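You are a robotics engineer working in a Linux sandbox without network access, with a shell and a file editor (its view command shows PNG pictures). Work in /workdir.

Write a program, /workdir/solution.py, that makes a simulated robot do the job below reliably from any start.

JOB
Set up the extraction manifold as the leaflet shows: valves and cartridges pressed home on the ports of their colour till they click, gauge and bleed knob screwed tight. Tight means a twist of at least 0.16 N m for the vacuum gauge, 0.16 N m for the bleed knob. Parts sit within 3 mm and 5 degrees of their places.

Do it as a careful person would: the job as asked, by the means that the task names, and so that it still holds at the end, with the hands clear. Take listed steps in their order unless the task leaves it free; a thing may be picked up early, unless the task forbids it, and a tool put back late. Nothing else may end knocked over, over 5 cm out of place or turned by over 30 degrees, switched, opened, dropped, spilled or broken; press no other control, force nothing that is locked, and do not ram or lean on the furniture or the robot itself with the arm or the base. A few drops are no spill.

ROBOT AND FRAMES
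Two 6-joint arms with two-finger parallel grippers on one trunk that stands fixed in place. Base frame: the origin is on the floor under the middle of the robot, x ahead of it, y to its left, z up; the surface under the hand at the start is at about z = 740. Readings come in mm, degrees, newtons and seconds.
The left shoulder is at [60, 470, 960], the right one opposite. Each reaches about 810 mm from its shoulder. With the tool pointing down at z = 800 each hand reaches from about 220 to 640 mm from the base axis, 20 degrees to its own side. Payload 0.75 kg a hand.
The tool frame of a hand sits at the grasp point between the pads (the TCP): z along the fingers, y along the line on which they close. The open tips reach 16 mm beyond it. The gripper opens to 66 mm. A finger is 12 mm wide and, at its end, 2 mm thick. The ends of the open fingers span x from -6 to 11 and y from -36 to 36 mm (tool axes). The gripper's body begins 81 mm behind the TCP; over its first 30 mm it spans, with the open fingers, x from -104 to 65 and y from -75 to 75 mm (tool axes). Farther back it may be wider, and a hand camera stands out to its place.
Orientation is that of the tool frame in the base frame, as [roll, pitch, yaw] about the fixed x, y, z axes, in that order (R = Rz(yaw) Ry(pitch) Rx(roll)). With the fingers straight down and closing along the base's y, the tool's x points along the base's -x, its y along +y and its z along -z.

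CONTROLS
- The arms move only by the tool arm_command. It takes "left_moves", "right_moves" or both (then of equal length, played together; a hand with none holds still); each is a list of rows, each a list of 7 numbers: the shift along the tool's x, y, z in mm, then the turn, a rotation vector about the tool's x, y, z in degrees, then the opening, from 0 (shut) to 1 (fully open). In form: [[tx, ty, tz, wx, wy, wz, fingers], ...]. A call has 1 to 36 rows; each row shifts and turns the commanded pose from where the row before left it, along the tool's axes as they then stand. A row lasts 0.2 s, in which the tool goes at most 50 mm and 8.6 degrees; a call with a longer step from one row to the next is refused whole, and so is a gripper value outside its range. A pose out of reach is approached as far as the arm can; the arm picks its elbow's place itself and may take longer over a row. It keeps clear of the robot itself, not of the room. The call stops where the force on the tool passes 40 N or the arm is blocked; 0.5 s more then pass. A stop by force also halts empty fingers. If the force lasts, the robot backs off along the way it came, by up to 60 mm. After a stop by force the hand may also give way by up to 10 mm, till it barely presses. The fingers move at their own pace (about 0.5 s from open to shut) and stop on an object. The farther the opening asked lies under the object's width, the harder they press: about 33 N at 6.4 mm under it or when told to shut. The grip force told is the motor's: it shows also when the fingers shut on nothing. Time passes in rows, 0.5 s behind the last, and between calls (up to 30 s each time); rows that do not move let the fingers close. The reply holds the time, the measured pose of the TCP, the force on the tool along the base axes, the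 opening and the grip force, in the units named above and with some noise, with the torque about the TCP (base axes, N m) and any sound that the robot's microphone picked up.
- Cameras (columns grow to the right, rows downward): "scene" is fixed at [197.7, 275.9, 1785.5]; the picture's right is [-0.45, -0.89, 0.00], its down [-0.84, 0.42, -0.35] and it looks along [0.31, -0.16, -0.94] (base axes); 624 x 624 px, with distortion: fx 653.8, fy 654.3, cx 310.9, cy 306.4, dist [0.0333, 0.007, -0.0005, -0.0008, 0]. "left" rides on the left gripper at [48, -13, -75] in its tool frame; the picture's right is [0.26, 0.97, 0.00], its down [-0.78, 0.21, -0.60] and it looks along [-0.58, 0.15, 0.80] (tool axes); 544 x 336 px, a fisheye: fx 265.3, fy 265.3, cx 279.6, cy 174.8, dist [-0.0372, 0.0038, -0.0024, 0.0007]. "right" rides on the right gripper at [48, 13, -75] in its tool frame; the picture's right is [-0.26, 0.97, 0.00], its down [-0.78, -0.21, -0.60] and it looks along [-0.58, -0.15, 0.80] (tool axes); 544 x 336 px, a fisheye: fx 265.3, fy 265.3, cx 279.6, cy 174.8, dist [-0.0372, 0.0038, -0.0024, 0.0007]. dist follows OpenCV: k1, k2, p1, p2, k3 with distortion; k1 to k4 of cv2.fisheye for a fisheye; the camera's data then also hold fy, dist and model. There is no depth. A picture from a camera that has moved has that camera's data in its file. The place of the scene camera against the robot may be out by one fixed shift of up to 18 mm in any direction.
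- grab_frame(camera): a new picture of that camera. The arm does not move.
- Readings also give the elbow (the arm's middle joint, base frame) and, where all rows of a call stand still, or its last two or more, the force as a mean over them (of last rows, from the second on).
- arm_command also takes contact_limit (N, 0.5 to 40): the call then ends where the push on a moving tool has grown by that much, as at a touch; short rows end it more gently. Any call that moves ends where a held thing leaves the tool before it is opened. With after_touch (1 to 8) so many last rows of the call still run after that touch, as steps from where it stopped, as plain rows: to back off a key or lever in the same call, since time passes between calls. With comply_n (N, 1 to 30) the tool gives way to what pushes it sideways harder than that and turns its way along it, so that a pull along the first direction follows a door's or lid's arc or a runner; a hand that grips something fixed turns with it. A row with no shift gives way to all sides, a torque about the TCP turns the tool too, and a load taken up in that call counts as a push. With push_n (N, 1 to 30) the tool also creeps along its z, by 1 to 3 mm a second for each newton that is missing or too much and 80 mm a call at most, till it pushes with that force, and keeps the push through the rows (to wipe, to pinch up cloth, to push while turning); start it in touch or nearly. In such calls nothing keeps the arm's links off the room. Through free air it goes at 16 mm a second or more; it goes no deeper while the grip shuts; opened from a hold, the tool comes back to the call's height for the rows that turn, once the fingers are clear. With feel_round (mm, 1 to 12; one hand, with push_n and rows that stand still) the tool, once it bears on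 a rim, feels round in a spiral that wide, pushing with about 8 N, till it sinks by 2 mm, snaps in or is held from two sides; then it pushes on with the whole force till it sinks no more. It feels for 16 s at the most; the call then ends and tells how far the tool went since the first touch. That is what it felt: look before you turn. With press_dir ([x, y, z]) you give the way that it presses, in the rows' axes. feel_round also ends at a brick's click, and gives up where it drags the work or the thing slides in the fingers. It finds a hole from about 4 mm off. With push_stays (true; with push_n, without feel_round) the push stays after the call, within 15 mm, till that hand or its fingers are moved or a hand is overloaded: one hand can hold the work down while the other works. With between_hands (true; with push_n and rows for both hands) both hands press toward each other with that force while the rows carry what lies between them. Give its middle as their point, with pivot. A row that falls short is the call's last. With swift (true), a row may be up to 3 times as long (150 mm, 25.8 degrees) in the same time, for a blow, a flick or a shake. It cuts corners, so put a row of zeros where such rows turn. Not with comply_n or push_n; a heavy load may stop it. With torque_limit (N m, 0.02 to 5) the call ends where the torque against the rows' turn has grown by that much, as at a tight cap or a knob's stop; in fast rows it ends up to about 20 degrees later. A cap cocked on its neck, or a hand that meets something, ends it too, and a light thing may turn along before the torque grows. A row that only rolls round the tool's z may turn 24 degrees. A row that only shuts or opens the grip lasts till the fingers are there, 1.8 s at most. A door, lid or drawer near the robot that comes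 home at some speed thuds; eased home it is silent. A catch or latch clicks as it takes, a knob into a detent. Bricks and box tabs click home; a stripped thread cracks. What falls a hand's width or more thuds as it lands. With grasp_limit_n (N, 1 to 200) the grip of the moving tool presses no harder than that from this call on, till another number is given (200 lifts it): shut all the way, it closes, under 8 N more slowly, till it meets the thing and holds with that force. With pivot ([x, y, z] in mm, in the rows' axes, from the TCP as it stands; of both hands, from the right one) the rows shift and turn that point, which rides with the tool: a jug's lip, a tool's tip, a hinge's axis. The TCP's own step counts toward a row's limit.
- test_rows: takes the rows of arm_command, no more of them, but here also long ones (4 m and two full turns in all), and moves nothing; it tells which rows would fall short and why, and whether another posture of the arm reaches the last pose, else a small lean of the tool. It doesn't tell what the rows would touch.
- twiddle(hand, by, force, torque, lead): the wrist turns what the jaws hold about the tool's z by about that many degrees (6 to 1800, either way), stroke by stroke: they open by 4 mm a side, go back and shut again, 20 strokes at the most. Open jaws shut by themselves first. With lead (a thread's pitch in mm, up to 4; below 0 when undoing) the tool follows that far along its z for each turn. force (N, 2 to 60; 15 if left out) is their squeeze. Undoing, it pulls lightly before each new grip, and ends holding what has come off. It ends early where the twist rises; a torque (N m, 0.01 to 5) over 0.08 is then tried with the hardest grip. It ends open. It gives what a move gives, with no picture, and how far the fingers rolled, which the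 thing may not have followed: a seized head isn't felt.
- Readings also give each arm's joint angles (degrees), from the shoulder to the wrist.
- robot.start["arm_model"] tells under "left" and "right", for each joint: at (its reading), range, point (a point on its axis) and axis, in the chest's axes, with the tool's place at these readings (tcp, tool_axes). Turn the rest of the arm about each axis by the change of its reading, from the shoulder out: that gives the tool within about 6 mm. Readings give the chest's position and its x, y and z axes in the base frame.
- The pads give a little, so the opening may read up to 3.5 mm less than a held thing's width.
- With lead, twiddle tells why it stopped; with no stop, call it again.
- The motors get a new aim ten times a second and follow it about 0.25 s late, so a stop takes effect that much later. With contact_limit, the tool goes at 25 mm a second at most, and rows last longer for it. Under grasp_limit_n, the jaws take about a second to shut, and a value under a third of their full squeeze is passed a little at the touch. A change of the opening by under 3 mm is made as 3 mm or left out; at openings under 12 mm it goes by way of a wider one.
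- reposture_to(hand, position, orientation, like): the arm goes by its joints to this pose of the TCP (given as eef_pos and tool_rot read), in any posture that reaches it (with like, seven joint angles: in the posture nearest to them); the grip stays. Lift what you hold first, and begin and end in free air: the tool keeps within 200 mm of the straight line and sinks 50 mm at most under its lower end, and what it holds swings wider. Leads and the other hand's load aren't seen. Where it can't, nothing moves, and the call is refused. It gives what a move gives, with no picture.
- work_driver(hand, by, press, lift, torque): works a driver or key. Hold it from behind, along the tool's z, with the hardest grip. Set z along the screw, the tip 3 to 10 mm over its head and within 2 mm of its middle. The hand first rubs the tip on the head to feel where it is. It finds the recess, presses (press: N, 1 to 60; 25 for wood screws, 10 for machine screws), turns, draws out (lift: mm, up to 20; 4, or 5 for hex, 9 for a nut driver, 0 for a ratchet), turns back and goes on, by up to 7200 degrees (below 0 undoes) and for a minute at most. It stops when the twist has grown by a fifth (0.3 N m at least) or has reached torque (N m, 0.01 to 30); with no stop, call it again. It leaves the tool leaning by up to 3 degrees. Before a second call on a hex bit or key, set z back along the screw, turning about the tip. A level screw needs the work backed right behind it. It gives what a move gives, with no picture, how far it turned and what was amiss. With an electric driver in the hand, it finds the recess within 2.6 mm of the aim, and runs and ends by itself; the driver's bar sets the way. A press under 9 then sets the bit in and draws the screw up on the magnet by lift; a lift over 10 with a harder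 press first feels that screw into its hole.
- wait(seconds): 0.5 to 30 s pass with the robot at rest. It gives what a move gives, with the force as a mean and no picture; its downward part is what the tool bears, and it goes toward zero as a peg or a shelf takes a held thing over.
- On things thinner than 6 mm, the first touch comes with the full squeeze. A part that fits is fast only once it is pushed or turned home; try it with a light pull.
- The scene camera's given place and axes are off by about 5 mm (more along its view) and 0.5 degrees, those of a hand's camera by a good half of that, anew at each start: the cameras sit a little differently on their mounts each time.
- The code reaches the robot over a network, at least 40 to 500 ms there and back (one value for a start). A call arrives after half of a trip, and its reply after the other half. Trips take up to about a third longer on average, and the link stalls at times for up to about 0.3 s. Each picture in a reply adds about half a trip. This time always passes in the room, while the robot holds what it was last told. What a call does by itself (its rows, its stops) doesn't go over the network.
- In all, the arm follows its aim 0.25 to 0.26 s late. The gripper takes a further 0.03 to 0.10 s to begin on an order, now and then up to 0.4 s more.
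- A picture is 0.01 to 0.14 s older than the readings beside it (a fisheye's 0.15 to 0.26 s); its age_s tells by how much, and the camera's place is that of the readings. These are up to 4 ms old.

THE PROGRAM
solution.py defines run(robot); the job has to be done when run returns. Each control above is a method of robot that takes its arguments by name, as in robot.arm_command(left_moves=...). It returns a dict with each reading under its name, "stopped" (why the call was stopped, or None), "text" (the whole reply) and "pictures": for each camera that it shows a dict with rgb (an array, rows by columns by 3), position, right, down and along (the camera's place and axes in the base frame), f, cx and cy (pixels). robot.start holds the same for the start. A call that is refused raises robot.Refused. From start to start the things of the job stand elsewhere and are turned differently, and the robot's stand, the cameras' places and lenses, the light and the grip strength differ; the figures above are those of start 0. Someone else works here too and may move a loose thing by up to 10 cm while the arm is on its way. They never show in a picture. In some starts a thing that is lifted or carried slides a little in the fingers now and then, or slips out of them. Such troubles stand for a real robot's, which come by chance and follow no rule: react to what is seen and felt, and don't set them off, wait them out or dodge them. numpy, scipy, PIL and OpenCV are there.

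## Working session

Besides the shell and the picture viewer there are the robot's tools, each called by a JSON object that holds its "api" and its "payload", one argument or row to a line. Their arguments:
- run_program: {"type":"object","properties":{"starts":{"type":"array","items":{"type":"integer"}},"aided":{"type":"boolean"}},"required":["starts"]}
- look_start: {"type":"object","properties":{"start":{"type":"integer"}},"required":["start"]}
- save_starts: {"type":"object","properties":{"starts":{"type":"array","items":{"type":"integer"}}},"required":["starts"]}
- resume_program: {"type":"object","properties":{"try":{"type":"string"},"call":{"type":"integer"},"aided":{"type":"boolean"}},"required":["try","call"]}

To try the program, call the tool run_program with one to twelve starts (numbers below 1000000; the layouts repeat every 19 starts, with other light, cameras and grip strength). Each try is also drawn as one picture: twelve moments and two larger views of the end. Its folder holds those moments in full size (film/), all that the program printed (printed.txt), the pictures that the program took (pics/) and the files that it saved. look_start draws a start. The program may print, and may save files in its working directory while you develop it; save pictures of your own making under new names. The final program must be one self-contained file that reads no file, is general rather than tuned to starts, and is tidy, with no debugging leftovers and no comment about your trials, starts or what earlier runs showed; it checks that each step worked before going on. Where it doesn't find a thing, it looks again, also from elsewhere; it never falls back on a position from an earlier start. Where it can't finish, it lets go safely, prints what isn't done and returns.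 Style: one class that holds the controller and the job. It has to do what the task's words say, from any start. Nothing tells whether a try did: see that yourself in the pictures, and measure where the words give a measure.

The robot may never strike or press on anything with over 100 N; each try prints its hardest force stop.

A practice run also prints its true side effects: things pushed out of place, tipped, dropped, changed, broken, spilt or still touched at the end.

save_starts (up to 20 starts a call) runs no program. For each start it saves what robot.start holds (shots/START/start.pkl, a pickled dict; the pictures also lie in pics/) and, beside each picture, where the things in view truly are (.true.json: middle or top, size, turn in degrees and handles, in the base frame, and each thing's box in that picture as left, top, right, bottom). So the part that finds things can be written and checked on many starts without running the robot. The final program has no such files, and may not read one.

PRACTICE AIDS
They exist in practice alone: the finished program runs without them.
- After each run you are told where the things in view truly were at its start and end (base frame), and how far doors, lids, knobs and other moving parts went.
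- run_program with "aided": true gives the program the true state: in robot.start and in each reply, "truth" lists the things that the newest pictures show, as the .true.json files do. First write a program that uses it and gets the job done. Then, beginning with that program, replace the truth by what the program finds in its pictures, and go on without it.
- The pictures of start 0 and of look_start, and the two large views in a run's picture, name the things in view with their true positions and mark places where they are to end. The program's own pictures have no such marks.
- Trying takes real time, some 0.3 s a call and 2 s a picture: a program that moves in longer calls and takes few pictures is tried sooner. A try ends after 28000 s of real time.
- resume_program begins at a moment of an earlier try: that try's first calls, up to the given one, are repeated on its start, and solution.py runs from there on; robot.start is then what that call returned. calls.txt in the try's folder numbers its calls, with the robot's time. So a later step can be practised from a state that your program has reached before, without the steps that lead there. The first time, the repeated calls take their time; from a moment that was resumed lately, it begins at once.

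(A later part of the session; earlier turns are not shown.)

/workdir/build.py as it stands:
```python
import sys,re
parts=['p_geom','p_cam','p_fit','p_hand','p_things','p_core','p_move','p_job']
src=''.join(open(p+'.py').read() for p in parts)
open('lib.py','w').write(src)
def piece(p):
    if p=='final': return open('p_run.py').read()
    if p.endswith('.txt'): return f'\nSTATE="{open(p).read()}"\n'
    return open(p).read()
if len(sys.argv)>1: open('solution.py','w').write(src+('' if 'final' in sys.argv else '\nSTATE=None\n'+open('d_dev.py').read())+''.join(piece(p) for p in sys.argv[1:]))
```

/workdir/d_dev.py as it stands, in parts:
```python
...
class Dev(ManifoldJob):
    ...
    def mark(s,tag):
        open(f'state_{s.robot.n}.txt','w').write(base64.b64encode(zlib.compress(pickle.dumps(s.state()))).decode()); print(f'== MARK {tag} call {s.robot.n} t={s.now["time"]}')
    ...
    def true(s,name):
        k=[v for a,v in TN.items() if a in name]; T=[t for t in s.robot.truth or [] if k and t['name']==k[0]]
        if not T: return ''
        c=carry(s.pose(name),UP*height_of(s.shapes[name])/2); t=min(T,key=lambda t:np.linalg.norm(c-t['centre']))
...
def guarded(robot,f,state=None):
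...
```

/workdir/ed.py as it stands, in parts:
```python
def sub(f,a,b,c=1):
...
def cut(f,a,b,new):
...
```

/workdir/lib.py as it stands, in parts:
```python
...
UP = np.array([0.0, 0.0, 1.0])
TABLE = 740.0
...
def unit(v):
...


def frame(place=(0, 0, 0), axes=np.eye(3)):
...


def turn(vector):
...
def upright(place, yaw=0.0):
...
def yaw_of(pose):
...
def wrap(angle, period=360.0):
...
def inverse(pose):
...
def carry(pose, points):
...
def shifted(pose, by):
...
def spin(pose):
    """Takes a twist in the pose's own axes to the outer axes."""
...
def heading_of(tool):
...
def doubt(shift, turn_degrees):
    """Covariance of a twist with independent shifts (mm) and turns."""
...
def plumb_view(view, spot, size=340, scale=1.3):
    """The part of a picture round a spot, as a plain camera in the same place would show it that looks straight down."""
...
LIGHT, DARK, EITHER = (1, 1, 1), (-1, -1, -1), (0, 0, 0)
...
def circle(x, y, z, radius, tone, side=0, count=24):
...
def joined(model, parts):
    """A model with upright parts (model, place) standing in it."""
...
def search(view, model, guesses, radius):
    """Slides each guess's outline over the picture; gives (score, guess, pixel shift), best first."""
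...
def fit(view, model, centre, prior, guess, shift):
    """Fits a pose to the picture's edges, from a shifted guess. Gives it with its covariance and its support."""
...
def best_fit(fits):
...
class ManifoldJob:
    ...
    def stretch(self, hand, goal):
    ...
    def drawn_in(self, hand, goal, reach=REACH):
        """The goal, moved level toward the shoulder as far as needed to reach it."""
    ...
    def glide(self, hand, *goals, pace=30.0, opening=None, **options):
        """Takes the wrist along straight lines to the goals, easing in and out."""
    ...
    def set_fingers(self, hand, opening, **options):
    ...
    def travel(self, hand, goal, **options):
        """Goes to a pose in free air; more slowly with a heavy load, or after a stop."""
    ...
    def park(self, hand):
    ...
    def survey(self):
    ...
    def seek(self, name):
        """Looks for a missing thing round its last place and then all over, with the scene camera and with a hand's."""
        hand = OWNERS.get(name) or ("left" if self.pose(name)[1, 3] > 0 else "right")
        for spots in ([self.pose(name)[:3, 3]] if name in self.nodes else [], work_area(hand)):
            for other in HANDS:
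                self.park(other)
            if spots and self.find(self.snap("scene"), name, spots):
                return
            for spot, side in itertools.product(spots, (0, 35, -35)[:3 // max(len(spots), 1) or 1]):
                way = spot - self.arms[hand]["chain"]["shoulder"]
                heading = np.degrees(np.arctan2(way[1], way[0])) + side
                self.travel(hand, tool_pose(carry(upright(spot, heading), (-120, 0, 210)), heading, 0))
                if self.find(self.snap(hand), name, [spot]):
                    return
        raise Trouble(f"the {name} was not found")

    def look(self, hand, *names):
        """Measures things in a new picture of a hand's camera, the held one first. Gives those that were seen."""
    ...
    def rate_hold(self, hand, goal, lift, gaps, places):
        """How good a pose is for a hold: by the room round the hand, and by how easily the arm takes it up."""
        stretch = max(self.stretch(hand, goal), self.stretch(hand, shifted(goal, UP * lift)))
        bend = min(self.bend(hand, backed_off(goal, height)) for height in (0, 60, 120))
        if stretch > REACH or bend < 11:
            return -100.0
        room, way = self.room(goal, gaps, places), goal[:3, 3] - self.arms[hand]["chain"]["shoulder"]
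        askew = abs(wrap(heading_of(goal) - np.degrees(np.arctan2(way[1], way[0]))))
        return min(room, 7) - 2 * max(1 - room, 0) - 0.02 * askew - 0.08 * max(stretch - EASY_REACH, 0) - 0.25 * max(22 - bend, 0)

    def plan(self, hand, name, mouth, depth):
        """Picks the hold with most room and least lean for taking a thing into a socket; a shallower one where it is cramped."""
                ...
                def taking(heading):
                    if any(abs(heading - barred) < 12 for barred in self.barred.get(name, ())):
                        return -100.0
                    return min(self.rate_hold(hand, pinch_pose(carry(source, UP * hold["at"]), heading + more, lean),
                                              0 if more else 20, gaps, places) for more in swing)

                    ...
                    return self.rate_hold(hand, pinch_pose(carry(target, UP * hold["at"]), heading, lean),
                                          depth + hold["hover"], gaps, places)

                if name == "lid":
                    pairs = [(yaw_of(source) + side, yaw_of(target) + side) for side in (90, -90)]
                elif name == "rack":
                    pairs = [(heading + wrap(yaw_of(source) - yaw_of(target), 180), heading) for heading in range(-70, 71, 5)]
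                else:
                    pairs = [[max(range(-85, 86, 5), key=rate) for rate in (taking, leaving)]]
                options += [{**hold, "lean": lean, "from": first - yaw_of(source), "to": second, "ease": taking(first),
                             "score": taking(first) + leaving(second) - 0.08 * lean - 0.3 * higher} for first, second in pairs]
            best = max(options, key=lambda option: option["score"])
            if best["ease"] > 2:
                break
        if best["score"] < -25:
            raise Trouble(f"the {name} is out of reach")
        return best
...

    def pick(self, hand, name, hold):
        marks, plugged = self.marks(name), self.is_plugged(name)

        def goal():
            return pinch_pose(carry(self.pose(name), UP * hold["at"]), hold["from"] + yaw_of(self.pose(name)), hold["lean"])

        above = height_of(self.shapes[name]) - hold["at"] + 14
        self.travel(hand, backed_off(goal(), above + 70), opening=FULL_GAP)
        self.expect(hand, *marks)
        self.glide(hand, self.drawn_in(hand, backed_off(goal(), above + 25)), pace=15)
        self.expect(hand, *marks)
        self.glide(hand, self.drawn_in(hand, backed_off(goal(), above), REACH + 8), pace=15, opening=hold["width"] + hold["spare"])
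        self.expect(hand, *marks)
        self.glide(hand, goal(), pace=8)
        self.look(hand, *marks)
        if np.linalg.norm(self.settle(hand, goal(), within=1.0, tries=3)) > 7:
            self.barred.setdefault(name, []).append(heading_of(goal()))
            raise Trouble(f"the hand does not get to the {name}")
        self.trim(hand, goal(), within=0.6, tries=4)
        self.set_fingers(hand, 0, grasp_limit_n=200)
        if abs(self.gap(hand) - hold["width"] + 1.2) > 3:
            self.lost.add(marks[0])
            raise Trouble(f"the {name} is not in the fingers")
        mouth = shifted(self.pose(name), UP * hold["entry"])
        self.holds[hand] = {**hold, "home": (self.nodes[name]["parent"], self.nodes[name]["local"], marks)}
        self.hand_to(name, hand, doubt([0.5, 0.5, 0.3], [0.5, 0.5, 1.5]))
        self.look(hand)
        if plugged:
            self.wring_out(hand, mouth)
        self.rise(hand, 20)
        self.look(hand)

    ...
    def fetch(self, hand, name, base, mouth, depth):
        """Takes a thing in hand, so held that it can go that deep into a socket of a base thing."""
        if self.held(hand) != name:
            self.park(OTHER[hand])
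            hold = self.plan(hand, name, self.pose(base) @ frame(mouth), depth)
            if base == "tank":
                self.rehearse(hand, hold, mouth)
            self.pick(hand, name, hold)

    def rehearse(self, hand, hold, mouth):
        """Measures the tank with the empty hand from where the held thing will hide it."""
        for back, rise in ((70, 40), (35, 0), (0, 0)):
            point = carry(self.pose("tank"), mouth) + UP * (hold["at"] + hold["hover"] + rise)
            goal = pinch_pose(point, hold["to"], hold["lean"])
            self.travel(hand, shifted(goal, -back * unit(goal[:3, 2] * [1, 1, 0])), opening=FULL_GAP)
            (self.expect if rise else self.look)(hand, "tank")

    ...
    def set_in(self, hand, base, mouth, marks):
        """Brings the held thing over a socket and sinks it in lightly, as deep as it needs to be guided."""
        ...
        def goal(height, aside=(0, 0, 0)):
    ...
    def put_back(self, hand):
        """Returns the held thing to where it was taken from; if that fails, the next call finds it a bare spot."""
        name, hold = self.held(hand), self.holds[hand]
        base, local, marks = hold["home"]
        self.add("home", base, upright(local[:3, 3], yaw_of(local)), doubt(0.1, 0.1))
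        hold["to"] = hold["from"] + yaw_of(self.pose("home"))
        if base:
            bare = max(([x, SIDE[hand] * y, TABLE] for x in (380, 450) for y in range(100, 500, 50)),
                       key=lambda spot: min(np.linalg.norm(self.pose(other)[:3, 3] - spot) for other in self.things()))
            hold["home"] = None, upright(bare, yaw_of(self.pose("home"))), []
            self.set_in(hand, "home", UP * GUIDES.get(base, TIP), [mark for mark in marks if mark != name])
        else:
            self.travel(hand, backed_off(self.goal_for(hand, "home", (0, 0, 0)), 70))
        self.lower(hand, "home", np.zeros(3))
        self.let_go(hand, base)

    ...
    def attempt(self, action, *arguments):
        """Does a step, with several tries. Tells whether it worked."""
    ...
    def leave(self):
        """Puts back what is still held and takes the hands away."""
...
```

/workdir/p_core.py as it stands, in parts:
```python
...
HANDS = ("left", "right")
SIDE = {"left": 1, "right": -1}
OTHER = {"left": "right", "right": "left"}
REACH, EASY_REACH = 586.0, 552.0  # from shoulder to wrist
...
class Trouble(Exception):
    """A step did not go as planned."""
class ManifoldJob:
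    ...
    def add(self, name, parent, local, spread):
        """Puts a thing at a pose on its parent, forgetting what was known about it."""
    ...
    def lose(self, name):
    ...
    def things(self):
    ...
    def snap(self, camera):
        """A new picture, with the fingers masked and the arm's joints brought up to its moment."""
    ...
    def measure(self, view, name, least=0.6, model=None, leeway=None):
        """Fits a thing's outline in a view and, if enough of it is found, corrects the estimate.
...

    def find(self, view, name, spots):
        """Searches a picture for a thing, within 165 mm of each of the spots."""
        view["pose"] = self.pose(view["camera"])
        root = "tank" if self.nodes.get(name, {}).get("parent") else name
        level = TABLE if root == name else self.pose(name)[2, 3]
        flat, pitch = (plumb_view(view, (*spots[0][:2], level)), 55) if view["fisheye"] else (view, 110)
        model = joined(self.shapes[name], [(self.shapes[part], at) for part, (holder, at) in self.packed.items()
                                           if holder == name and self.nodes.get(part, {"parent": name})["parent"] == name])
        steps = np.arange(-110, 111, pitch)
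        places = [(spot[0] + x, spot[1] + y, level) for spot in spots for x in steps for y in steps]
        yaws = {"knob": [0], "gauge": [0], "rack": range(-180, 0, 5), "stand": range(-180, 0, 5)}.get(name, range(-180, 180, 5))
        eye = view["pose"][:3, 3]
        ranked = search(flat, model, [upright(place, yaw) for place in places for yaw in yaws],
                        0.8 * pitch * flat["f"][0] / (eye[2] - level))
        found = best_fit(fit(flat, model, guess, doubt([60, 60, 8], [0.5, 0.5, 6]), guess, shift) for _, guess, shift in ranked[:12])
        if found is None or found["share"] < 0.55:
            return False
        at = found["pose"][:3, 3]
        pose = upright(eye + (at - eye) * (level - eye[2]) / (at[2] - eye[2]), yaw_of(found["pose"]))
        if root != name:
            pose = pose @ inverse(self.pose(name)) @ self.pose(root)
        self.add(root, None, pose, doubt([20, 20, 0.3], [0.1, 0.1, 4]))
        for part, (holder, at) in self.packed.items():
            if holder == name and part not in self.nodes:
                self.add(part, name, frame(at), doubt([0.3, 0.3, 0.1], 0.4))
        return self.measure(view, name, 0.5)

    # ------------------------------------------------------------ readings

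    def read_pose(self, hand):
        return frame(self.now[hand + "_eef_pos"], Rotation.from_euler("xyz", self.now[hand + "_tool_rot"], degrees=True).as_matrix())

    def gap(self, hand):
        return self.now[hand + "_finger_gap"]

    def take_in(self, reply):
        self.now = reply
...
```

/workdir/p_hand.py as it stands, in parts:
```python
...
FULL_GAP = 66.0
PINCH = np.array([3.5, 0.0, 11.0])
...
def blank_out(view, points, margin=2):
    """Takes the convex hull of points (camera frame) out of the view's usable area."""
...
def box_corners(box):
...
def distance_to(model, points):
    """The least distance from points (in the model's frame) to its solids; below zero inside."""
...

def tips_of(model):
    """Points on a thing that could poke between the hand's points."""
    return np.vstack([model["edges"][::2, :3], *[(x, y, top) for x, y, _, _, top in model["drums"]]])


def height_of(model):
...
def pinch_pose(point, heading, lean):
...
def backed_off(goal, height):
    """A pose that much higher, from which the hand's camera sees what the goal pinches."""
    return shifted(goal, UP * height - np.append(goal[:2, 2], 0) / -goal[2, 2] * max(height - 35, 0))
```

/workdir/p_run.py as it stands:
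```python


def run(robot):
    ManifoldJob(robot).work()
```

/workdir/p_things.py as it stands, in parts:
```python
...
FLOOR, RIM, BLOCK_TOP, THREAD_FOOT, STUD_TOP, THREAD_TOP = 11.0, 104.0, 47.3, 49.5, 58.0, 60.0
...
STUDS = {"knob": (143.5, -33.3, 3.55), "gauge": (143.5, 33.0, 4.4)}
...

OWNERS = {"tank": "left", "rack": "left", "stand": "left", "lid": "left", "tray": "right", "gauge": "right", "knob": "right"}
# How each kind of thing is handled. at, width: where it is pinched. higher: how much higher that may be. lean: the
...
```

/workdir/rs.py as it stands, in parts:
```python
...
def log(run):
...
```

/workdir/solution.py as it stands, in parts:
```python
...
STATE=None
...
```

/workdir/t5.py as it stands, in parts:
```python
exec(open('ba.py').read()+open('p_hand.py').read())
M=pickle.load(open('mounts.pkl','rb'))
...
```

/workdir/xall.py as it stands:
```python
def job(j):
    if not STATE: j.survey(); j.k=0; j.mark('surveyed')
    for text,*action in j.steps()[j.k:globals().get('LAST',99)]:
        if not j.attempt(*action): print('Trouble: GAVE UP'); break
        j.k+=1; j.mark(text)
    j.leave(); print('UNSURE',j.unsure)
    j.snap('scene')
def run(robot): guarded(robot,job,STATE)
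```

```bash
cd /workdir && ls runs | grep -E '^03[5-9]' | tr '\n' ' '; python3 pr.py 037_start11 85 135 | cut -c1-200; cat show.py; ls runs/037_start11; python3 - <<'EOF'
import rs
L=rs.log('037_start11')
last=None
for n,k,kw,r in L['calls']:
    t=[t for t in r.get('truth') or [] if t['name']=='vacuum gauge']
    if t and str(t[0]['centre'])!=last: last=str(t[0]['centre']); print(n,{a:b for a,b in t[0].items() if a!='box'})
EOF
```

```text
035_start1 035_start10 035_start11 035_start12 035_start2 035_start3 035_start4 035_start5 035_start6 035_start7 035_start8 035_start9 036_start10 036_start12 036_start3 036_start8 037_start11 037_start12 037_start6 037_start8 038_start13 038_start14 038_start15 038_start16 038_start17 038_start18 038_start31 038_start38 038_start39 038_start40 038_start46 038_start48 [85] right tank: ok 0.79/103/s1 0.81/105/s0 [0.2 0.1 0.1] [0. 0 0.2]
[85] right knob: ok 1.00/30/s2 [0 0.1 -1.2] [0 -0.1 0]
knob -0.3 [0.08, 0.01, 0.08, 0.02] true [501, -74, 800] yaw -103 tilt 0 z [790, 809] e-t [-3.4 7.2 -0.9]
knob firm [0.14, 0.24, 0.2, 0.21] true [503, -75, 800] yaw -158 tilt 0 z [790, 809] e-t [-5.4 8.2 -0.9]
[93] right tank: ok 0.90/225/s2 0.91/226/s2 [-1.2 0.1 0.1] [0.1 0.1 0.6]
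== MARK knob screwed tight call 93 t=331.2
plan gauge {'at': 33, 'higher': 10, 'width': 44, 'weight': 0.6, 'lean': 40, 'spare': 6, 'hover': 14, 'entry': 4.5, 'push': 5, 'from': 40, 'to': 35, 'ease': -4.5, 'score': -3.8
[95] right tank: ok 0.95/207/s2 0.95/207/s2 [0.4 1. 1.4] [0.2 0 0.1]
[97] right tank: ok 0.93/129/s1 0.94/129/s1 [0 -0.4 -0.7] [-0.1 0 0.]
[99] right tank: ok 0.88/119/s1 0.88/119/s1 [-0.2 -0.2 0.3] [-0.1 0 0]
[101] right gauge: ok 0.97/84/s0 0.95/83/s0 [-0.6 -0.6 0.] [0 0 0]
[103] right gauge: FAIL 0.06/5/s0 0.14/12/s0  true [620, -155, 759] yaw -76 tilt 47 z [727, 790] e-t [7.2 95.7 -2.5]
Trouble: the gauge is not where it was.
[108] scene gauge: ok 0.79/22/s12 [23.6 65.6 0] [0. 0 0.2]
plan gauge {'at': 28, 'higher': 10, 'width': 44, 'weight': 0.6, 'lean': 32, 'spare': 7.5, 'hover': 14, 'entry': 4.5, 'push': 5, 'from': 84.8, 'to': 40, 'ease': -16.7, 'score':
[111] right tank: ok 0.99/166/s0 [0.2 0.1 -0.3] [0. 0 0]
[113] right tank: ok 0.93/111/s0 0.93/111/s0 [0.1 -0.1 -0.1] [0 0 0]
[115] right tank: ok 0.86/96/s1 0.87/97/s0 [-0.3 -0.4 0.2] [-0.1 0 0.]
[117] right gauge: FAIL 0.12/5/s0 0.19/8/s0  true [620, -154, 758] yaw -75 tilt 50 z [727, 790] e-t [-93.9 142.1 -1.5]
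Trouble: the gauge is not where it was.
[131] scene gauge: ok 0.59/17/s0 [-0.7 0.2 0] [0 0 0.]
plan gauge {'at': 23, 'higher': 10, 'width': 44, 'weight': 0.6, 'lean': 28, 'spare': 9, 'hover': 14, 'entry': 4.5, 'push': 5, 'from': 45, 'to': 50, 'ease': -10.6, 'score': -6.
[134] right tank: ok 0.98/147/s1 [1.1 0.2 0.] [0.1 -0.1 -0.1]
# python3 show.py run n1 n2 ... | a-b   -> v/a.png ; option s=scale c=cols raw=1 crop=u0,v0,u1,v1
import sys
from dv import *
from lib import *
exec(open('vz.py').read())
import rs; L=rs.log(sys.argv[1])['shots']; o=dict(a.split('=') for a in sys.argv[2:] if '=' in a); want=[]
for a in sys.argv[2:]:
    if '=' not in a: b=[int(x) for x in a.split('-')]; want+=range(b[0],b[-1]+1)
sc=float(o.get('s',1)); ims=[]
for x in L:
    if x['n'] not in want: continue
    v=rs.unpack(x['view']); v['image']=make_view(dict(rgb=v['rgb'],right=[1,0,0],down=[0,1,0],along=[0,0,1],position=[0,0,0],f=1,cx=0,cy=0))['image']; v['pose']=np.eye(4); k=max(2,int(np.ceil(sc)))
    im=cv2.resize((255*(v['rgb']/255.)**.75).astype(np.uint8),None,fx=k,fy=k,interpolation=cv2.INTER_CUBIC)
    for name,model,pose,ok,free in ([] if 'raw' in o else x['items']):
        v['free']=np.unpackbits(free)[:v['rgb'].size//3].reshape(v['rgb'].shape[:2])>0
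        t,px,n=draw_outline(v,model,pose)
        if not len(t): continue
        miss,found=find_edges(v,px,n,t[:,15:],1.5)
        for p,m,f in zip(px,miss,found): cv2.circle(im,tuple(np.rint(((p+.5)*k-.5)*16).astype(int)),int(17*k/sc),((0,255,0) if ok else (0,200,255)) if f and abs(m)<1 else (255,0,255),-1,cv2.LINE_AA,4)
    if 'crop' in o: c=[int(a)*k for a in o['crop'].split(',')]; im=im[c[1]:c[3],c[0]:c[2]]
    im=np.ascontiguousarray(cv2.resize(im,None,fx=sc/k,fy=sc/k,interpolation=cv2.INTER_AREA)); cv2.putText(im,str(x['n']),(4,18),0,.6,(255,255,0),2); ims.append(im)
sheet(ims,int(o.get('c',3)),'v/a.png')
calls.txt
film
film.png
log.pkl
pics
printed.txt
solution.py
state_190.txt
state_93.txt
1 {'name': 'vacuum gauge', 'centre': [631.0, -67.0, 757.0], 'size': [44.0, 44.0, 33.0], 'yaw': -84.0, 'tilt': 0, 'foot_top_z': [740.0, 773.0]}
102 {'name': 'vacuum gauge', 'centre': [621.0, -152.0, 759.0], 'size': [44.0, 44.0, 33.0], 'yaw': -72.0, 'tilt': 55, 'foot_top_z': [728.0, 791.0]}
103 {'name': 'vacuum gauge', 'centre': [620.0, -155.0, 759.0], 'size': [44.0, 44.0, 33.0], 'yaw': -76.0, 'tilt': 47, 'foot_top_z': [727.0, 790.0]}
104 {'name': 'vacuum gauge', 'centre': [620.0, -154.0, 758.0], 'size': [44.0, 44.0, 33.0], 'yaw': -75.0, 'tilt': 50, 'foot_top_z': [727.0, 790.0]}
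```

```bash
cd /workdir && python3 show.py 037_start11 101 103 117 s=1 c=3 raw=1 && cp v/a.png v/b.png && python3 show.py 037_start11 108 s=3 raw=1 crop=250,120,480,330; cat t59.py; python3 t59.py 035 | cut -c1-170; python3 t59.py 038 | cut -c1-170
```

```text
import rs,glob,sys,numpy as np
np.set_printoptions(precision=0,suppress=True,linewidth=200)
for d in sorted(glob.glob('runs/0*_start*')):
    run=d.split('/')[1]
    if run[:3]<sys.argv[1]: continue
    try: L=rs.log(run)
    except Exception as e: continue
    prev={}
    for n,k,kw,r in L.get('calls',[]):
        if k=='grab_frame' or 'truth' not in r: continue
        if r.get('stopped') and 'left the tool' in r['stopped']: print(run,n,'LEFT TOOL')
        hands=[np.array(r[h+'_eef_pos']) for h in ('left','right')]
        cur={}
        for x in r['truth']: cur.setdefault(x['name'],[]).append(x)
        for name,xs in cur.items():
            if name in prev and len(xs)==1==len(prev[name][0]):
                a,b=prev[name][0][0],xs[0]; dd=np.linalg.norm(np.subtract(a['centre'],b['centre']))
                gaps=[r['left_finger_gap'],r['right_finger_gap']]
                near=[np.linalg.norm(h-b['centre']) for h in hands]
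                if dd>12 and abs(a['centre'][2]-b['centre'][2])<8 and b['foot_top_z'][0]<745 and prev[name][1]>=n-6: print(run,n,name,a['centre'],a['yaw'],'->',b['centre'],b['yaw'],'tilt',b['tilt'],'d',int(dd),'hands',np.array(near),gaps)
            prev[name]=(xs,n)
    rs._L.clear()
035_start1 337 LEFT TOOL
035_start1 341 LEFT TOOL
035_start1 342 LEFT TOOL
035_start1 343 LEFT TOOL
035_start1 346 LEFT TOOL
035_start1 347 LEFT TOOL
035_start1 348 LEFT TOOL
035_start1 349 LEFT TOOL
035_start1 352 LEFT TOOL
035_start1 353 LEFT TOOL
035_start1 354 LEFT TOOL
035_start1 355 LEFT TOOL
035_start1 358 LEFT TOOL
035_start1 359 LEFT TOOL
035_start1 360 LEFT TOOL
035_start1 361 LEFT TOOL
035_start1 364 LEFT TOOL
035_start1 365 LEFT TOOL
035_start1 366 LEFT TOOL
035_start1 367 LEFT TOOL
035_start1 370 LEFT TOOL
035_start1 371 LEFT TOOL
035_start1 372 LEFT TOOL
035_start1 373 LEFT TOOL
035_start1 376 LEFT TOOL
035_start1 377 LEFT TOOL
035_start1 378 LEFT TOOL
035_start1 379 LEFT TOOL
035_start1 382 LEFT TOOL
035_start1 383 LEFT TOOL
035_start1 384 LEFT TOOL
035_start1 385 LEFT TOOL
035_start1 398 LEFT TOOL
035_start1 399 LEFT TOOL
035_start1 400 LEFT TOOL
035_start1 403 LEFT TOOL
035_start1 404 LEFT TOOL
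035_start1 405 LEFT TOOL
035_start1 406 LEFT TOOL
035_start1 409 LEFT TOOL
035_start1 410 LEFT TOOL
035_start1 415 LEFT TOOL
035_start1 416 LEFT TOOL
035_start1 417 LEFT TOOL
035_start1 418 LEFT TOOL
035_start1 421 LEFT TOOL
035_start1 422 LEFT TOOL
035_start1 423 LEFT TOOL
035_start1 424 LEFT TOOL
035_start1 428 LEFT TOOL
035_start1 429 LEFT TOOL
035_start1 430 LEFT TOOL
035_start1 433 LEFT TOOL
035_start1 434 LEFT TOOL
035_start1 435 LEFT TOOL
035_start1 436 LEFT TOOL
035_start1 439 LEFT TOOL
035_start1 440 LEFT TOOL
035_start1 441 LEFT TOOL
035_start1 442 LEFT TOOL
035_start1 445 LEFT TOOL
035_start1 446 LEFT TOOL
035_start1 448 LEFT TOOL
035_start1 451 LEFT TOOL
035_start1 452 LEFT TOOL
035_start1 453 LEFT TOOL
035_start1 454 LEFT TOOL
035_start1 467 LEFT TOOL
035_start1 468 LEFT TOOL
035_start1 469 LEFT TOOL
035_start1 470 LEFT TOOL
035_start1 473 LEFT TOOL
035_start1 475 LEFT TOOL
035_start1 476 LEFT TOOL
035_start1 479 LEFT TOOL
035_start1 480 LEFT TOOL
035_start1 481 LEFT TOOL
035_start1 482 LEFT TOOL
035_start1 485 LEFT TOOL
035_start1 486 LEFT TOOL
035_start1 487 LEFT TOOL
035_start1 488 LEFT TOOL
035_start1 491 LEFT TOOL
035_start1 492 LEFT TOOL
035_start1 493 LEFT TOOL
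035_start1 494 LEFT TOOL
035_start1 497 LEFT TOOL
035_start1 498 LEFT TOOL
035_start1 499 LEFT TOOL
035_start1 500 LEFT TOOL
035_start1 503 LEFT TOOL
035_start1 504 LEFT TOOL
035_start1 505 LEFT TOOL
035_start1 506 LEFT TOOL
035_start1 509 LEFT TOOL
035_start1 510 LEFT TOOL
035_start1 511 LEFT TOOL
035_start1 512 LEFT TOOL
035_start1 515 LEFT TOOL
035_start1 516 LEFT TOOL
035_start1 517 LEFT TOOL
035_start1 521 LEFT TOOL
035_start1 522 LEFT TOOL
035_start1 523 LEFT TOOL
035_start1 524 LEFT TOOL
035_start11 310 vacuum gauge [631.0, -67.0, 757.0] -84.0 -> [623.0, -45.0, 758.0] -86.0 tilt 51 d 23 hands [893.  44.] [65.8, 0.0]
035_start12 22 vial rack [391.0, 277.0, 781.0] -92.0 -> [351.0, 238.0, 781.0] -92.0 tilt 0 d 55 hands [104. 954.] [66.0, 30.0]
035_start2 574 manifold lid [757.0, 340.0, 760.0] -67.0 -> [746.0, 363.0, 765.0] -61.0 tilt 3 d 25 hands [  25. 1218.] [13.5, 66.0]
035_start3 492 manifold lid [756.0, 356.0, 761.0] -107.0 -> [733.0, 361.0, 765.0] -107.0 tilt 6 d 23 hands [  24. 1214.] [13.5, 66.0]
035_start4 22 vial rack [415.0, 297.0, 781.0] -126.0 -> [381.0, 339.0, 781.0] -124.0 tilt 0 d 54 hands [ 104. 1057.] [66.1, 30.0]
035_start5 691 manifold lid [756.0, 358.0, 760.0] -109.0 -> [849.0, 380.0, 760.0] -110.0 tilt 0 d 95 hands [ 125. 1290.] [65.5, 65.8]
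035_start8 283 LEFT TOOL
035_start8 284 LEFT TOOL
035_start8 287 LEFT TOOL
035_start8 288 LEFT TOOL
035_start8 289 LEFT TOOL
035_start8 290 LEFT TOOL
035_start8 293 LEFT TOOL
035_start8 294 LEFT TOOL
035_start8 295 LEFT TOOL
035_start8 296 LEFT TOOL
035_start8 299 LEFT TOOL
035_start8 300 LEFT TOOL
035_start8 301 LEFT TOOL
035_start8 302 LEFT TOOL
035_start8 314 LEFT TOOL
035_start8 315 LEFT TOOL
035_start8 316 LEFT TOOL
035_start8 317 LEFT TOOL
035_start8 320 LEFT TOOL
035_start8 321 LEFT TOOL
035_start8 322 LEFT TOOL
035_start8 323 LEFT TOOL
035_start8 328 LEFT TOOL
035_start8 329 LEFT TOOL
035_start8 332 LEFT TOOL
035_start8 333 LEFT TOOL
035_start8 334 LEFT TOOL
035_start8 335 LEFT TOOL
035_start8 338 LEFT TOOL
035_start8 339 LEFT TOOL
035_start8 340 LEFT TOOL
035_start8 341 LEFT TOOL
035_start8 344 LEFT TOOL
035_start8 345 LEFT TOOL
035_start8 346 LEFT TOOL
035_start8 347 LEFT TOOL
035_start8 350 LEFT TOOL
035_start8 351 LEFT TOOL
035_start8 352 LEFT TOOL
035_start8 353 LEFT TOOL
035_start8 356 LEFT TOOL
035_start8 357 LEFT TOOL
035_start8 358 LEFT TOOL
035_start8 359 LEFT TOOL
035_start8 362 LEFT TOOL
035_start8 363 LEFT TOOL
035_start8 364 LEFT TOOL
035_start8 365 LEFT TOOL
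035_start8 368 LEFT TOOL
035_start8 369 LEFT TOOL
035_start8 370 LEFT TOOL
035_start8 371 LEFT TOOL
035_start8 384 LEFT TOOL
035_start8 385 LEFT TOOL
035_start8 386 LEFT TOOL
035_start8 387 LEFT TOOL
035_start8 390 LEFT TOOL
035_start8 391 LEFT TOOL
035_start8 392 LEFT TOOL
035_start8 393 LEFT TOOL
035_start8 396 LEFT TOOL
035_start8 397 LEFT TOOL
035_start8 398 LEFT TOOL
035_start8 399 LEFT TOOL
035_start8 402 LEFT TOOL
035_start8 403 LEFT TOOL
035_start8 404 LEFT TOOL
035_start8 405 LEFT TOOL
035_start8 408 LEFT TOOL
035_start8 409 LEFT TOOL
035_start8 410 LEFT TOOL
035_start8 411 LEFT TOOL
035_start8 414 LEFT TOOL
035_start8 415 LEFT TOOL
035_start8 416 LEFT TOOL
035_start8 417 LEFT TOOL
035_start8 420 LEFT TOOL
035_start8 421 LEFT TOOL
035_start8 422 LEFT TOOL
035_start8 423 LEFT TOOL
035_start8 426 LEFT TOOL
035_start8 427 LEFT TOOL
035_start8 428 LEFT TOOL
035_start8 429 LEFT TOOL
035_start8 432 LEFT TOOL
035_start8 433 LEFT TOOL
035_start8 434 LEFT TOOL
035_start8 435 LEFT TOOL
035_start8 438 LEFT TOOL
035_start8 439 LEFT TOOL
035_start8 440 LEFT TOOL
035_start8 441 LEFT TOOL
035_start8 454 LEFT TOOL
035_start8 456 LEFT TOOL
035_start8 460 LEFT TOOL
035_start8 462 LEFT TOOL
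035_start8 467 LEFT TOOL
035_start9 249 bleed knob [542.0, -252.0, 750.0] -110.0 -> [522.0, -177.0, 750.0] -109.0 tilt 0 d 77 hands [958.  99.] [65.5, 66.0]
036_start12 22 bleed knob [685.0, -216.0, 750.0] -121.0 -> [714.0, -130.0, 750.0] -123.0 tilt 0 d 90 hands [1019.  115.] [30.0, 66.0]
036_start12 48 bleed knob [714.0, -130.0, 750.0] -123.0 -> [696.0, -142.0, 750.0] -125.0 tilt 1 d 21 hands [1019.   17.] [30.0, 25.0]
036_start8 145 vacuum gauge [598.0, -237.0, 757.0] -98.0 -> [604.0, -322.0, 757.0] -95.0 tilt 0 d 85 hands [1122.  112.] [30.0, 65.9]
037_start11 102 vacuum gauge [631.0, -67.0, 757.0] -84.0 -> [621.0, -152.0, 759.0] -72.0 tilt 55 d 85 hands [984. 106.] [29.9, 66.0]
037_start8 51 bleed knob [165.0, -1142.0, 13.0] 71.0 -> [-982.0, -4492.0, 13.0] 71.0 tilt 90 d 3540 hands [5364. 4739.] [30.0, 0.0]
037_start8 52 bleed knob [-982.0, -4492.0, 13.0] 71.0 -> [-1179.0, -5067.0, 13.0] -109.0 tilt 90 d 607 hands [5958. 5338.] [30.0, 0.0]
037_start8 119 LEFT TOOL
038_start18 384 manifold lid [786.0, 338.0, 760.0] -90.0 -> [779.0, 348.0, 761.0] -88.0 tilt 2 d 12 hands [  23. 1221.] [13.7, 66.0]
038_start18 386 manifold lid [779.0, 348.0, 761.0] -88.0 -> [751.0, 353.0, 766.0] -87.0 tilt 5 d 28 hands [  23. 1209.] [13.7, 66.0]
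038_start18 384 manifold lid [786.0, 338.0, 760.0] -90.0 -> [779.0, 348.0, 761.0] -88.0 tilt 2 d 12 hands [  23. 1221.] [13.7, 66.0]
038_start18 386 manifold lid [779.0, 348.0, 761.0] -88.0 -> [751.0, 353.0, 766.0] -87.0 tilt 5 d 28 hands [  23. 1209.] [13.7, 66.0]
```

View /workdir/v/b.png

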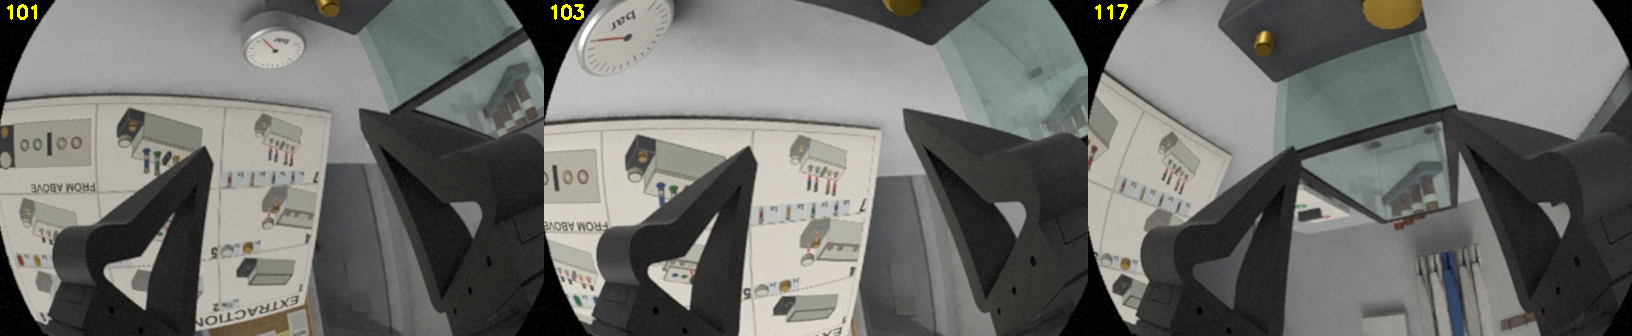

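View /workdir/v/a.png

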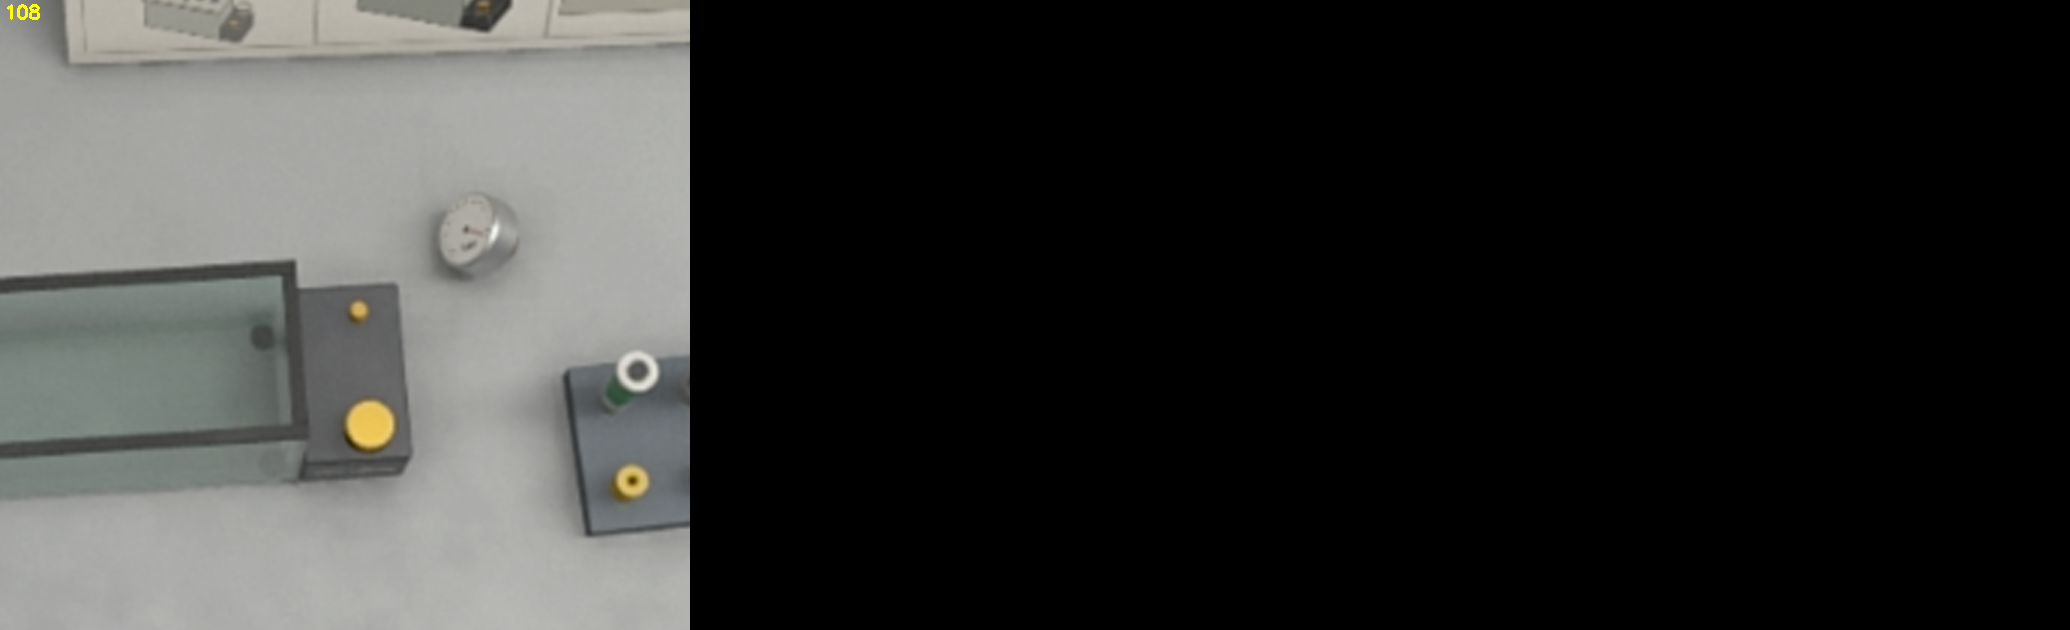

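```bash
cd /workdir && python3 - <<'EOF'
from ed import *
cut('p_core.py','    def find(self, view, name, spots):','    # ------------------------------------------------------------ readings','''    def find(self, view, name, spots):
        """Searches a picture for a thing, within 165 mm of each of the spots. A small one may have toppled since it was seen."""
        view["pose"] = self.pose(view["camera"])
        root = "tank" if self.nodes.get(name, {}).get("parent") else name
        level, eye = TABLE if root == name else self.pose(name)[2, 3], view["pose"][:3, 3]
        flat, pitch = (plumb_view(view, (*spots[0][:2], level)), 55) if view["fisheye"] else (dict(view), 110)
        model = joined(self.shapes[name], [(self.shapes[part], at) for part, (holder, at) in self.packed.items()
                                           if holder == name and self.nodes.get(part, {"parent": name})["parent"] == name])
        rests = [(np.eye(4), [0] if name not in SLABS else range(-180, 180 if name in ("tank", "tray", "lid") else 0, 5))]
        if name not in SLABS and root == name and name in self.nodes:
            rests.append((toppled(model, 50 if name == "gauge" else 90), range(0, 360, 15)))
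            for other in set(self.things()) - self.lost - {name, *map(self.held, HANDS)}:
                for corners in solid_corners(self.shapes[other]):
                    blank_out(flat, carry(inverse(flat["pose"]) @ self.pose(other), corners))
        steps, finds = np.arange(-110, 111, pitch), []
        places = [(spot[0] + x, spot[1] + y, level) for spot in spots for x in steps for y in steps]
        for rest, yaws in rests:
            ranked = search(flat, model, [upright(place, yaw) @ rest for place in places for yaw in yaws],
                            0.8 * pitch * flat["f"][0] / (eye[2] - level))
            fits = [fit(flat, model, guess, doubt([60, 60, 8], [0.5, 0.5, 6]), guess, shift) for _, guess, shift in ranked[:12]]
            finds += [{**one, "rest": rest} for one in fits if one]
        found = best_fit(finds)
        if found is None or found["share"] < 0.55:
            return False
        at = (found["pose"] @ inverse(found["rest"]))[:3, 3]
        pose = upright(eye + (at - eye) * (level - eye[2]) / (at[2] - eye[2]), yaw_of(found["pose"])) @ found["rest"]
        if root != name:
            pose = pose @ inverse(self.pose(name)) @ self.pose(root)
        loose = doubt([20, 20, 0.3], [1.5, 1.5, 12] if is_toppled(pose) else [0.1, 0.1, 4])
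        self.add(root, None, pose, spin(pose).T @ loose @ spin(pose))
        for part, (holder, at) in self.packed.items():
            if holder == name and part not in self.nodes:
                self.add(part, name, frame(at), doubt([0.3, 0.3, 0.1], 0.4))
        return self.measure(view, name, 0.5)

''')
sub('p_things.py','''OWNERS = ''','''def toppled(model, tilt):
    """A round thing's pose as it lies on the table, so many degrees from upright."""
    axes = turn([np.radians(tilt), 0, 0])
    return frame(-UP * (model["edges"][:, :3] @ axes[2]).min(), axes)


def is_toppled(pose):
    return pose[2, 2] < 0.9


SLABS = ("tank", "rack", "stand", "lid", "tray")
OWNERS = ''')
sub('p_hand.py','''def tips_of(model):''','''def solid_corners(model):
    return ([box_corners(box) for box in model["boxes"] + model["glass"]]
            + [np.vstack([circle(x, y, z, radius, DARK)[:, :3] for z in heights]) for x, y, radius, *heights in model["drums"]])


def tips_of(model):''')
sub('p_hand.py','''    return shifted(goal, UP * height - np.append(goal[:2, 2], 0) / -goal[2, 2] * max(height - 35, 0))''',
'''    up = unit(UP - goal[:3, 1] * goal[2, 1])
    return shifted(goal, up * height + (goal[:3, 2] / (goal[:3, 2] @ up) - up) * max(height - 35, 0))''')
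sub('p_job.py','(-120, 0, 210)), heading, 0))','(-120, 0, 210)), heading, 15), opening=FULL_GAP)')
sub('p_job.py','''        if stretch > REACH or bend < 11:
            return -100.0
        room, way = self.room(goal, gaps, places), goal[:3, 3] - self.arms[hand]["chain"]["shoulder"]
        askew = abs(wrap(heading_of(goal) - np.degrees(np.arctan2(way[1], way[0]))))
''','''        way = goal[:3, 3] - self.arms[hand]["chain"]["shoulder"]
        askew = abs(wrap(heading_of(goal) - np.degrees(np.arctan2(way[1], way[0]))))
        if stretch > REACH or bend < 11 or askew > 150:
            return -100.0
        room = self.room(goal, gaps, places)
''')
sub('p_job.py','''                    if any(abs(heading - barred) < 12 for barred in self.barred.get(name, ())):
                        return -100.0
                    return min(self.rate_hold(hand, pinch_pose(carry(source, UP * hold["at"]), heading + more, lean),''','''                    if any(abs(wrap(heading - barred)) < 12 for barred in self.barred.get(name, ())):
                        return -100.0
                    return min(self.rate_hold(hand, source @ pinch_pose(UP * hold["at"], heading - yaw_of(source) + more, lean),''')
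sub('p_job.py','''                    pairs = [[max(range(-85, 86, 5), key=rate) for rate in (taking, leaving)]]''','''                    ahead = range(-85, 86, 5)
                    pairs = [(max(range(-180, 180, 5) if is_toppled(source) else ahead, key=taking), max(ahead, key=leaving))]''')
sub('p_job.py','''            return pinch_pose(carry(self.pose(name), UP * hold["at"]), hold["from"] + yaw_of(self.pose(name)), hold["lean"])

        above = height_of(self.shapes[name]) - hold["at"] + 14''','''            return self.pose(name) @ pinch_pose(UP * hold["at"], hold["from"], hold["lean"])

        above = carry(self.pose(name), tips_of(self.shapes[name]))[:, 2].max() - carry(goal(), PINCH)[2] + 14''')
sub('p_job.py','''.append(heading_of(goal()))''','''.append(hold["from"] + yaw_of(self.pose(name)))''')
sub('p_job.py','''            self.park(OTHER[hand])
            hold = self.plan(''','''            self.park(OTHER[hand])
            if is_toppled(self.pose(name)) and self.packed.get(name, [""])[0] != "tray":
                self.stand_up(hand, name)
            hold = self.plan(''')
sub('p_job.py','''    def rehearse(self''','''    def bare_spot(self, hand, name):
        """The place on a hand's side of the table that is farthest from the other things."""
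        def room(spot):
            return min(distance_to(self.shapes[other], carry(inverse(self.pose(other)), [spot])) for other in self.things() if other != name)

        return max((np.array([x, SIDE[hand] * y, TABLE]) for x in range(380, 630, 40) for y in range(100, 340, 40)), key=room)

    def stand_up(self, hand, name):
        spot = self.bare_spot(hand, name)
        hold = self.plan(hand, name, frame(spot), 0)
        self.pick(hand, name, hold, (None, upright(spot, hold["to"] - hold["from"]), []))
        self.put_back(hand)
        if not self.spot(hand, name, []):
            self.lose(name)
            raise Trouble(f"the {name} does not stand")

    def rehearse(self''')
sub('p_job.py','def pick(self, hand, name, hold):\n','def pick(self, hand, name, hold, home=None):\n        """Takes a thing and notes where it would be put back: on a parent, at a pose, with marks to measure."""\n')
sub('p_job.py','"home": (self.nodes[name]["parent"], self.nodes[name]["local"], marks)}','"home": home or (self.nodes[name]["parent"], self.nodes[name]["local"], marks)}')
cut('p_job.py','            bare = max(([x, SIDE','            self.set_in(hand, "home"','''            hold["home"] = None, upright(self.bare_spot(hand, name), yaw_of(self.pose("home"))), []
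''')
EOF
python3 build.py xall.py && cat > t67.py <<'EOF'
import rs,sys,numpy as np,time
from lib import *
for run,n,spot in [('037_start11',108,(631,-67,740)),('037_start11',131,(631,-67,740)),('037_start11',103,(631,-67,740))]:
    j,v,x=rs.at(run,n); j.lost={'gauge'}; j.add('gauge',None,frame(spot),doubt(30,10)); t=time.time()
    ok=j.find(v,'gauge',[np.array(spot,float)]); p=j.pose('gauge'); print(n,ok,carry(p,UP*16.5),p[:3,2],round(time.time()-t,1))
    if ok and is_toppled(p):
        s=j.bare_spot('right','gauge'); t=time.time(); h=j.plan('right','gauge',frame(s),0); print(s,h,time.time()-t); g=p@pinch_pose(UP*h['at'],h['from'],h['lean']); print(g[:3,1],g[:3,2],j.stretch('right',g))
EOF
python3 t67.py
```

```text
108 True [ 617.2  -146.04  758.12] [0.1  0.76 0.64] 1.2
[ 380. -100.  740.] {'at': 23, 'higher': 10, 'width': 44.0, 'weight': 0.6, 'lean': 56, 'spare': 9.0, 'hover': 14, 'entry': 4.5, 'push': 5, 'from': -117.45677553670635, 'to': 75, 'ease': np.float64(2.5570667537331775), 'score': np.float64(4.552366402356148)} 1.5981159210205078
[-0.84  0.41 -0.35] [ 0.38 -0.01 -0.92] 583.0630208291764
131 True [ 617.07 -147.94  758.11] [0.1  0.76 0.64] 1.2
[ 380. -100.  740.] {'at': 23, 'higher': 10, 'width': 44.0, 'weight': 0.6, 'lean': 56, 'spare': 9.0, 'hover': 14, 'entry': 4.5, 'push': 5, 'from': -117.18723538902728, 'to': 75, 'ease': np.float64(2.613764146446932), 'score': np.float64(4.609063795069902)} 1.6369059085845947
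[-0.84  0.41 -0.35] [ 0.38 -0.01 -0.92] 583.3057541083612
103 False [631.  -67.  756.5] [0. 0. 1.] 0.6
```

```bash
cd /workdir && cat > x21.py <<'EOF'
def job(j):
    j.survey(); j.mark('surveyed')
    h='right'; p=j.pose('gauge')[:3,3]; way=p-j.arms[h]['chain']['shoulder']; head=np.degrees(np.arctan2(way[1],way[0]))
    rng=np.random.default_rng(int(abs(p[0]*1000))); 
    def pose(q): return pinch_pose(q,head,30)
    j.travel(h,backed_off(pose(p+UP*23),110),opening=FULL_GAP); j.look(h,'gauge'); p=j.pose('gauge')[:3,3]
    places={o:j.pose(o) for o in j.things() if o!='gauge'}
    for _ in range(60):
        th=rng.uniform(0,360); d=upright((0,0,0),th)[:3,0]; a,b=p-45*d+UP*33,p+2*d+UP*33
        if min(j.room(pose(q),(0,),places) for q in (a,b))>5 and max(j.stretch(h,pose(q)) for q in (a,b))<REACH: break
    print('push toward',th,'radial',head)
    j.travel(h,pose(a+UP*50),opening=0); j.glide(h,pose(a),pace=8); j.glide(h,pose(b),pace=5); j.glide(h,j.drawn_in(h,pose(b+UP*90)),pace=8,)
    j.set_fingers(h,FULL_GAP); j.snap('scene'); print(j.true('gauge')); j.mark('pushed')
    ok=j.attempt(j.fetch,h,'gauge','tank',np.append(STUDS['gauge'][:2],THREAD_TOP),4.5); print('RESULT',ok,j.true('gauge')); j.mark('fetched')
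    if ok: j.leave()
def run(robot): guarded(robot,job,STATE)
EOF
python3 build.py x21.py; cat sm.py
```

```text
# python3 sm.py 035 [starts] : summary
import sys,glob,re
for d in sorted(glob.glob(f'runs/{sys.argv[1]}_start*'),key=lambda d:int(d.split('start')[1])):
    if sys.argv[2:] and d.split('start')[1] not in sys.argv[2:]: continue
    T=open(d+'/printed.txt').read().split('\n'); out=[]; n=0; marks=[]
    for l in T:
        m=re.match(r'\s*\[(\d+)\]',l)
        if m: n=int(m[1])
        if l.startswith('== MARK'): marks.append(l.split('call ')[1].split()[0])
        if l.startswith('Trouble') or 'Error' in l or 'left the tool' in l or 'thud' in l or 'crack' in l: out.append(f'{n}:{l.strip()[:90] if not l.strip().startswith("[") else re.sub(r"^.*stopped=","",l)[:90]}')
    out=[o for i,o in enumerate(out) if not('left the tool' in o and any('left the tool' in p for p in out[max(0,i-2):i]))][:14]
    print(d.split('/')[1],'marks',' '.join(marks)); [print('    ',o) for o in out]
```

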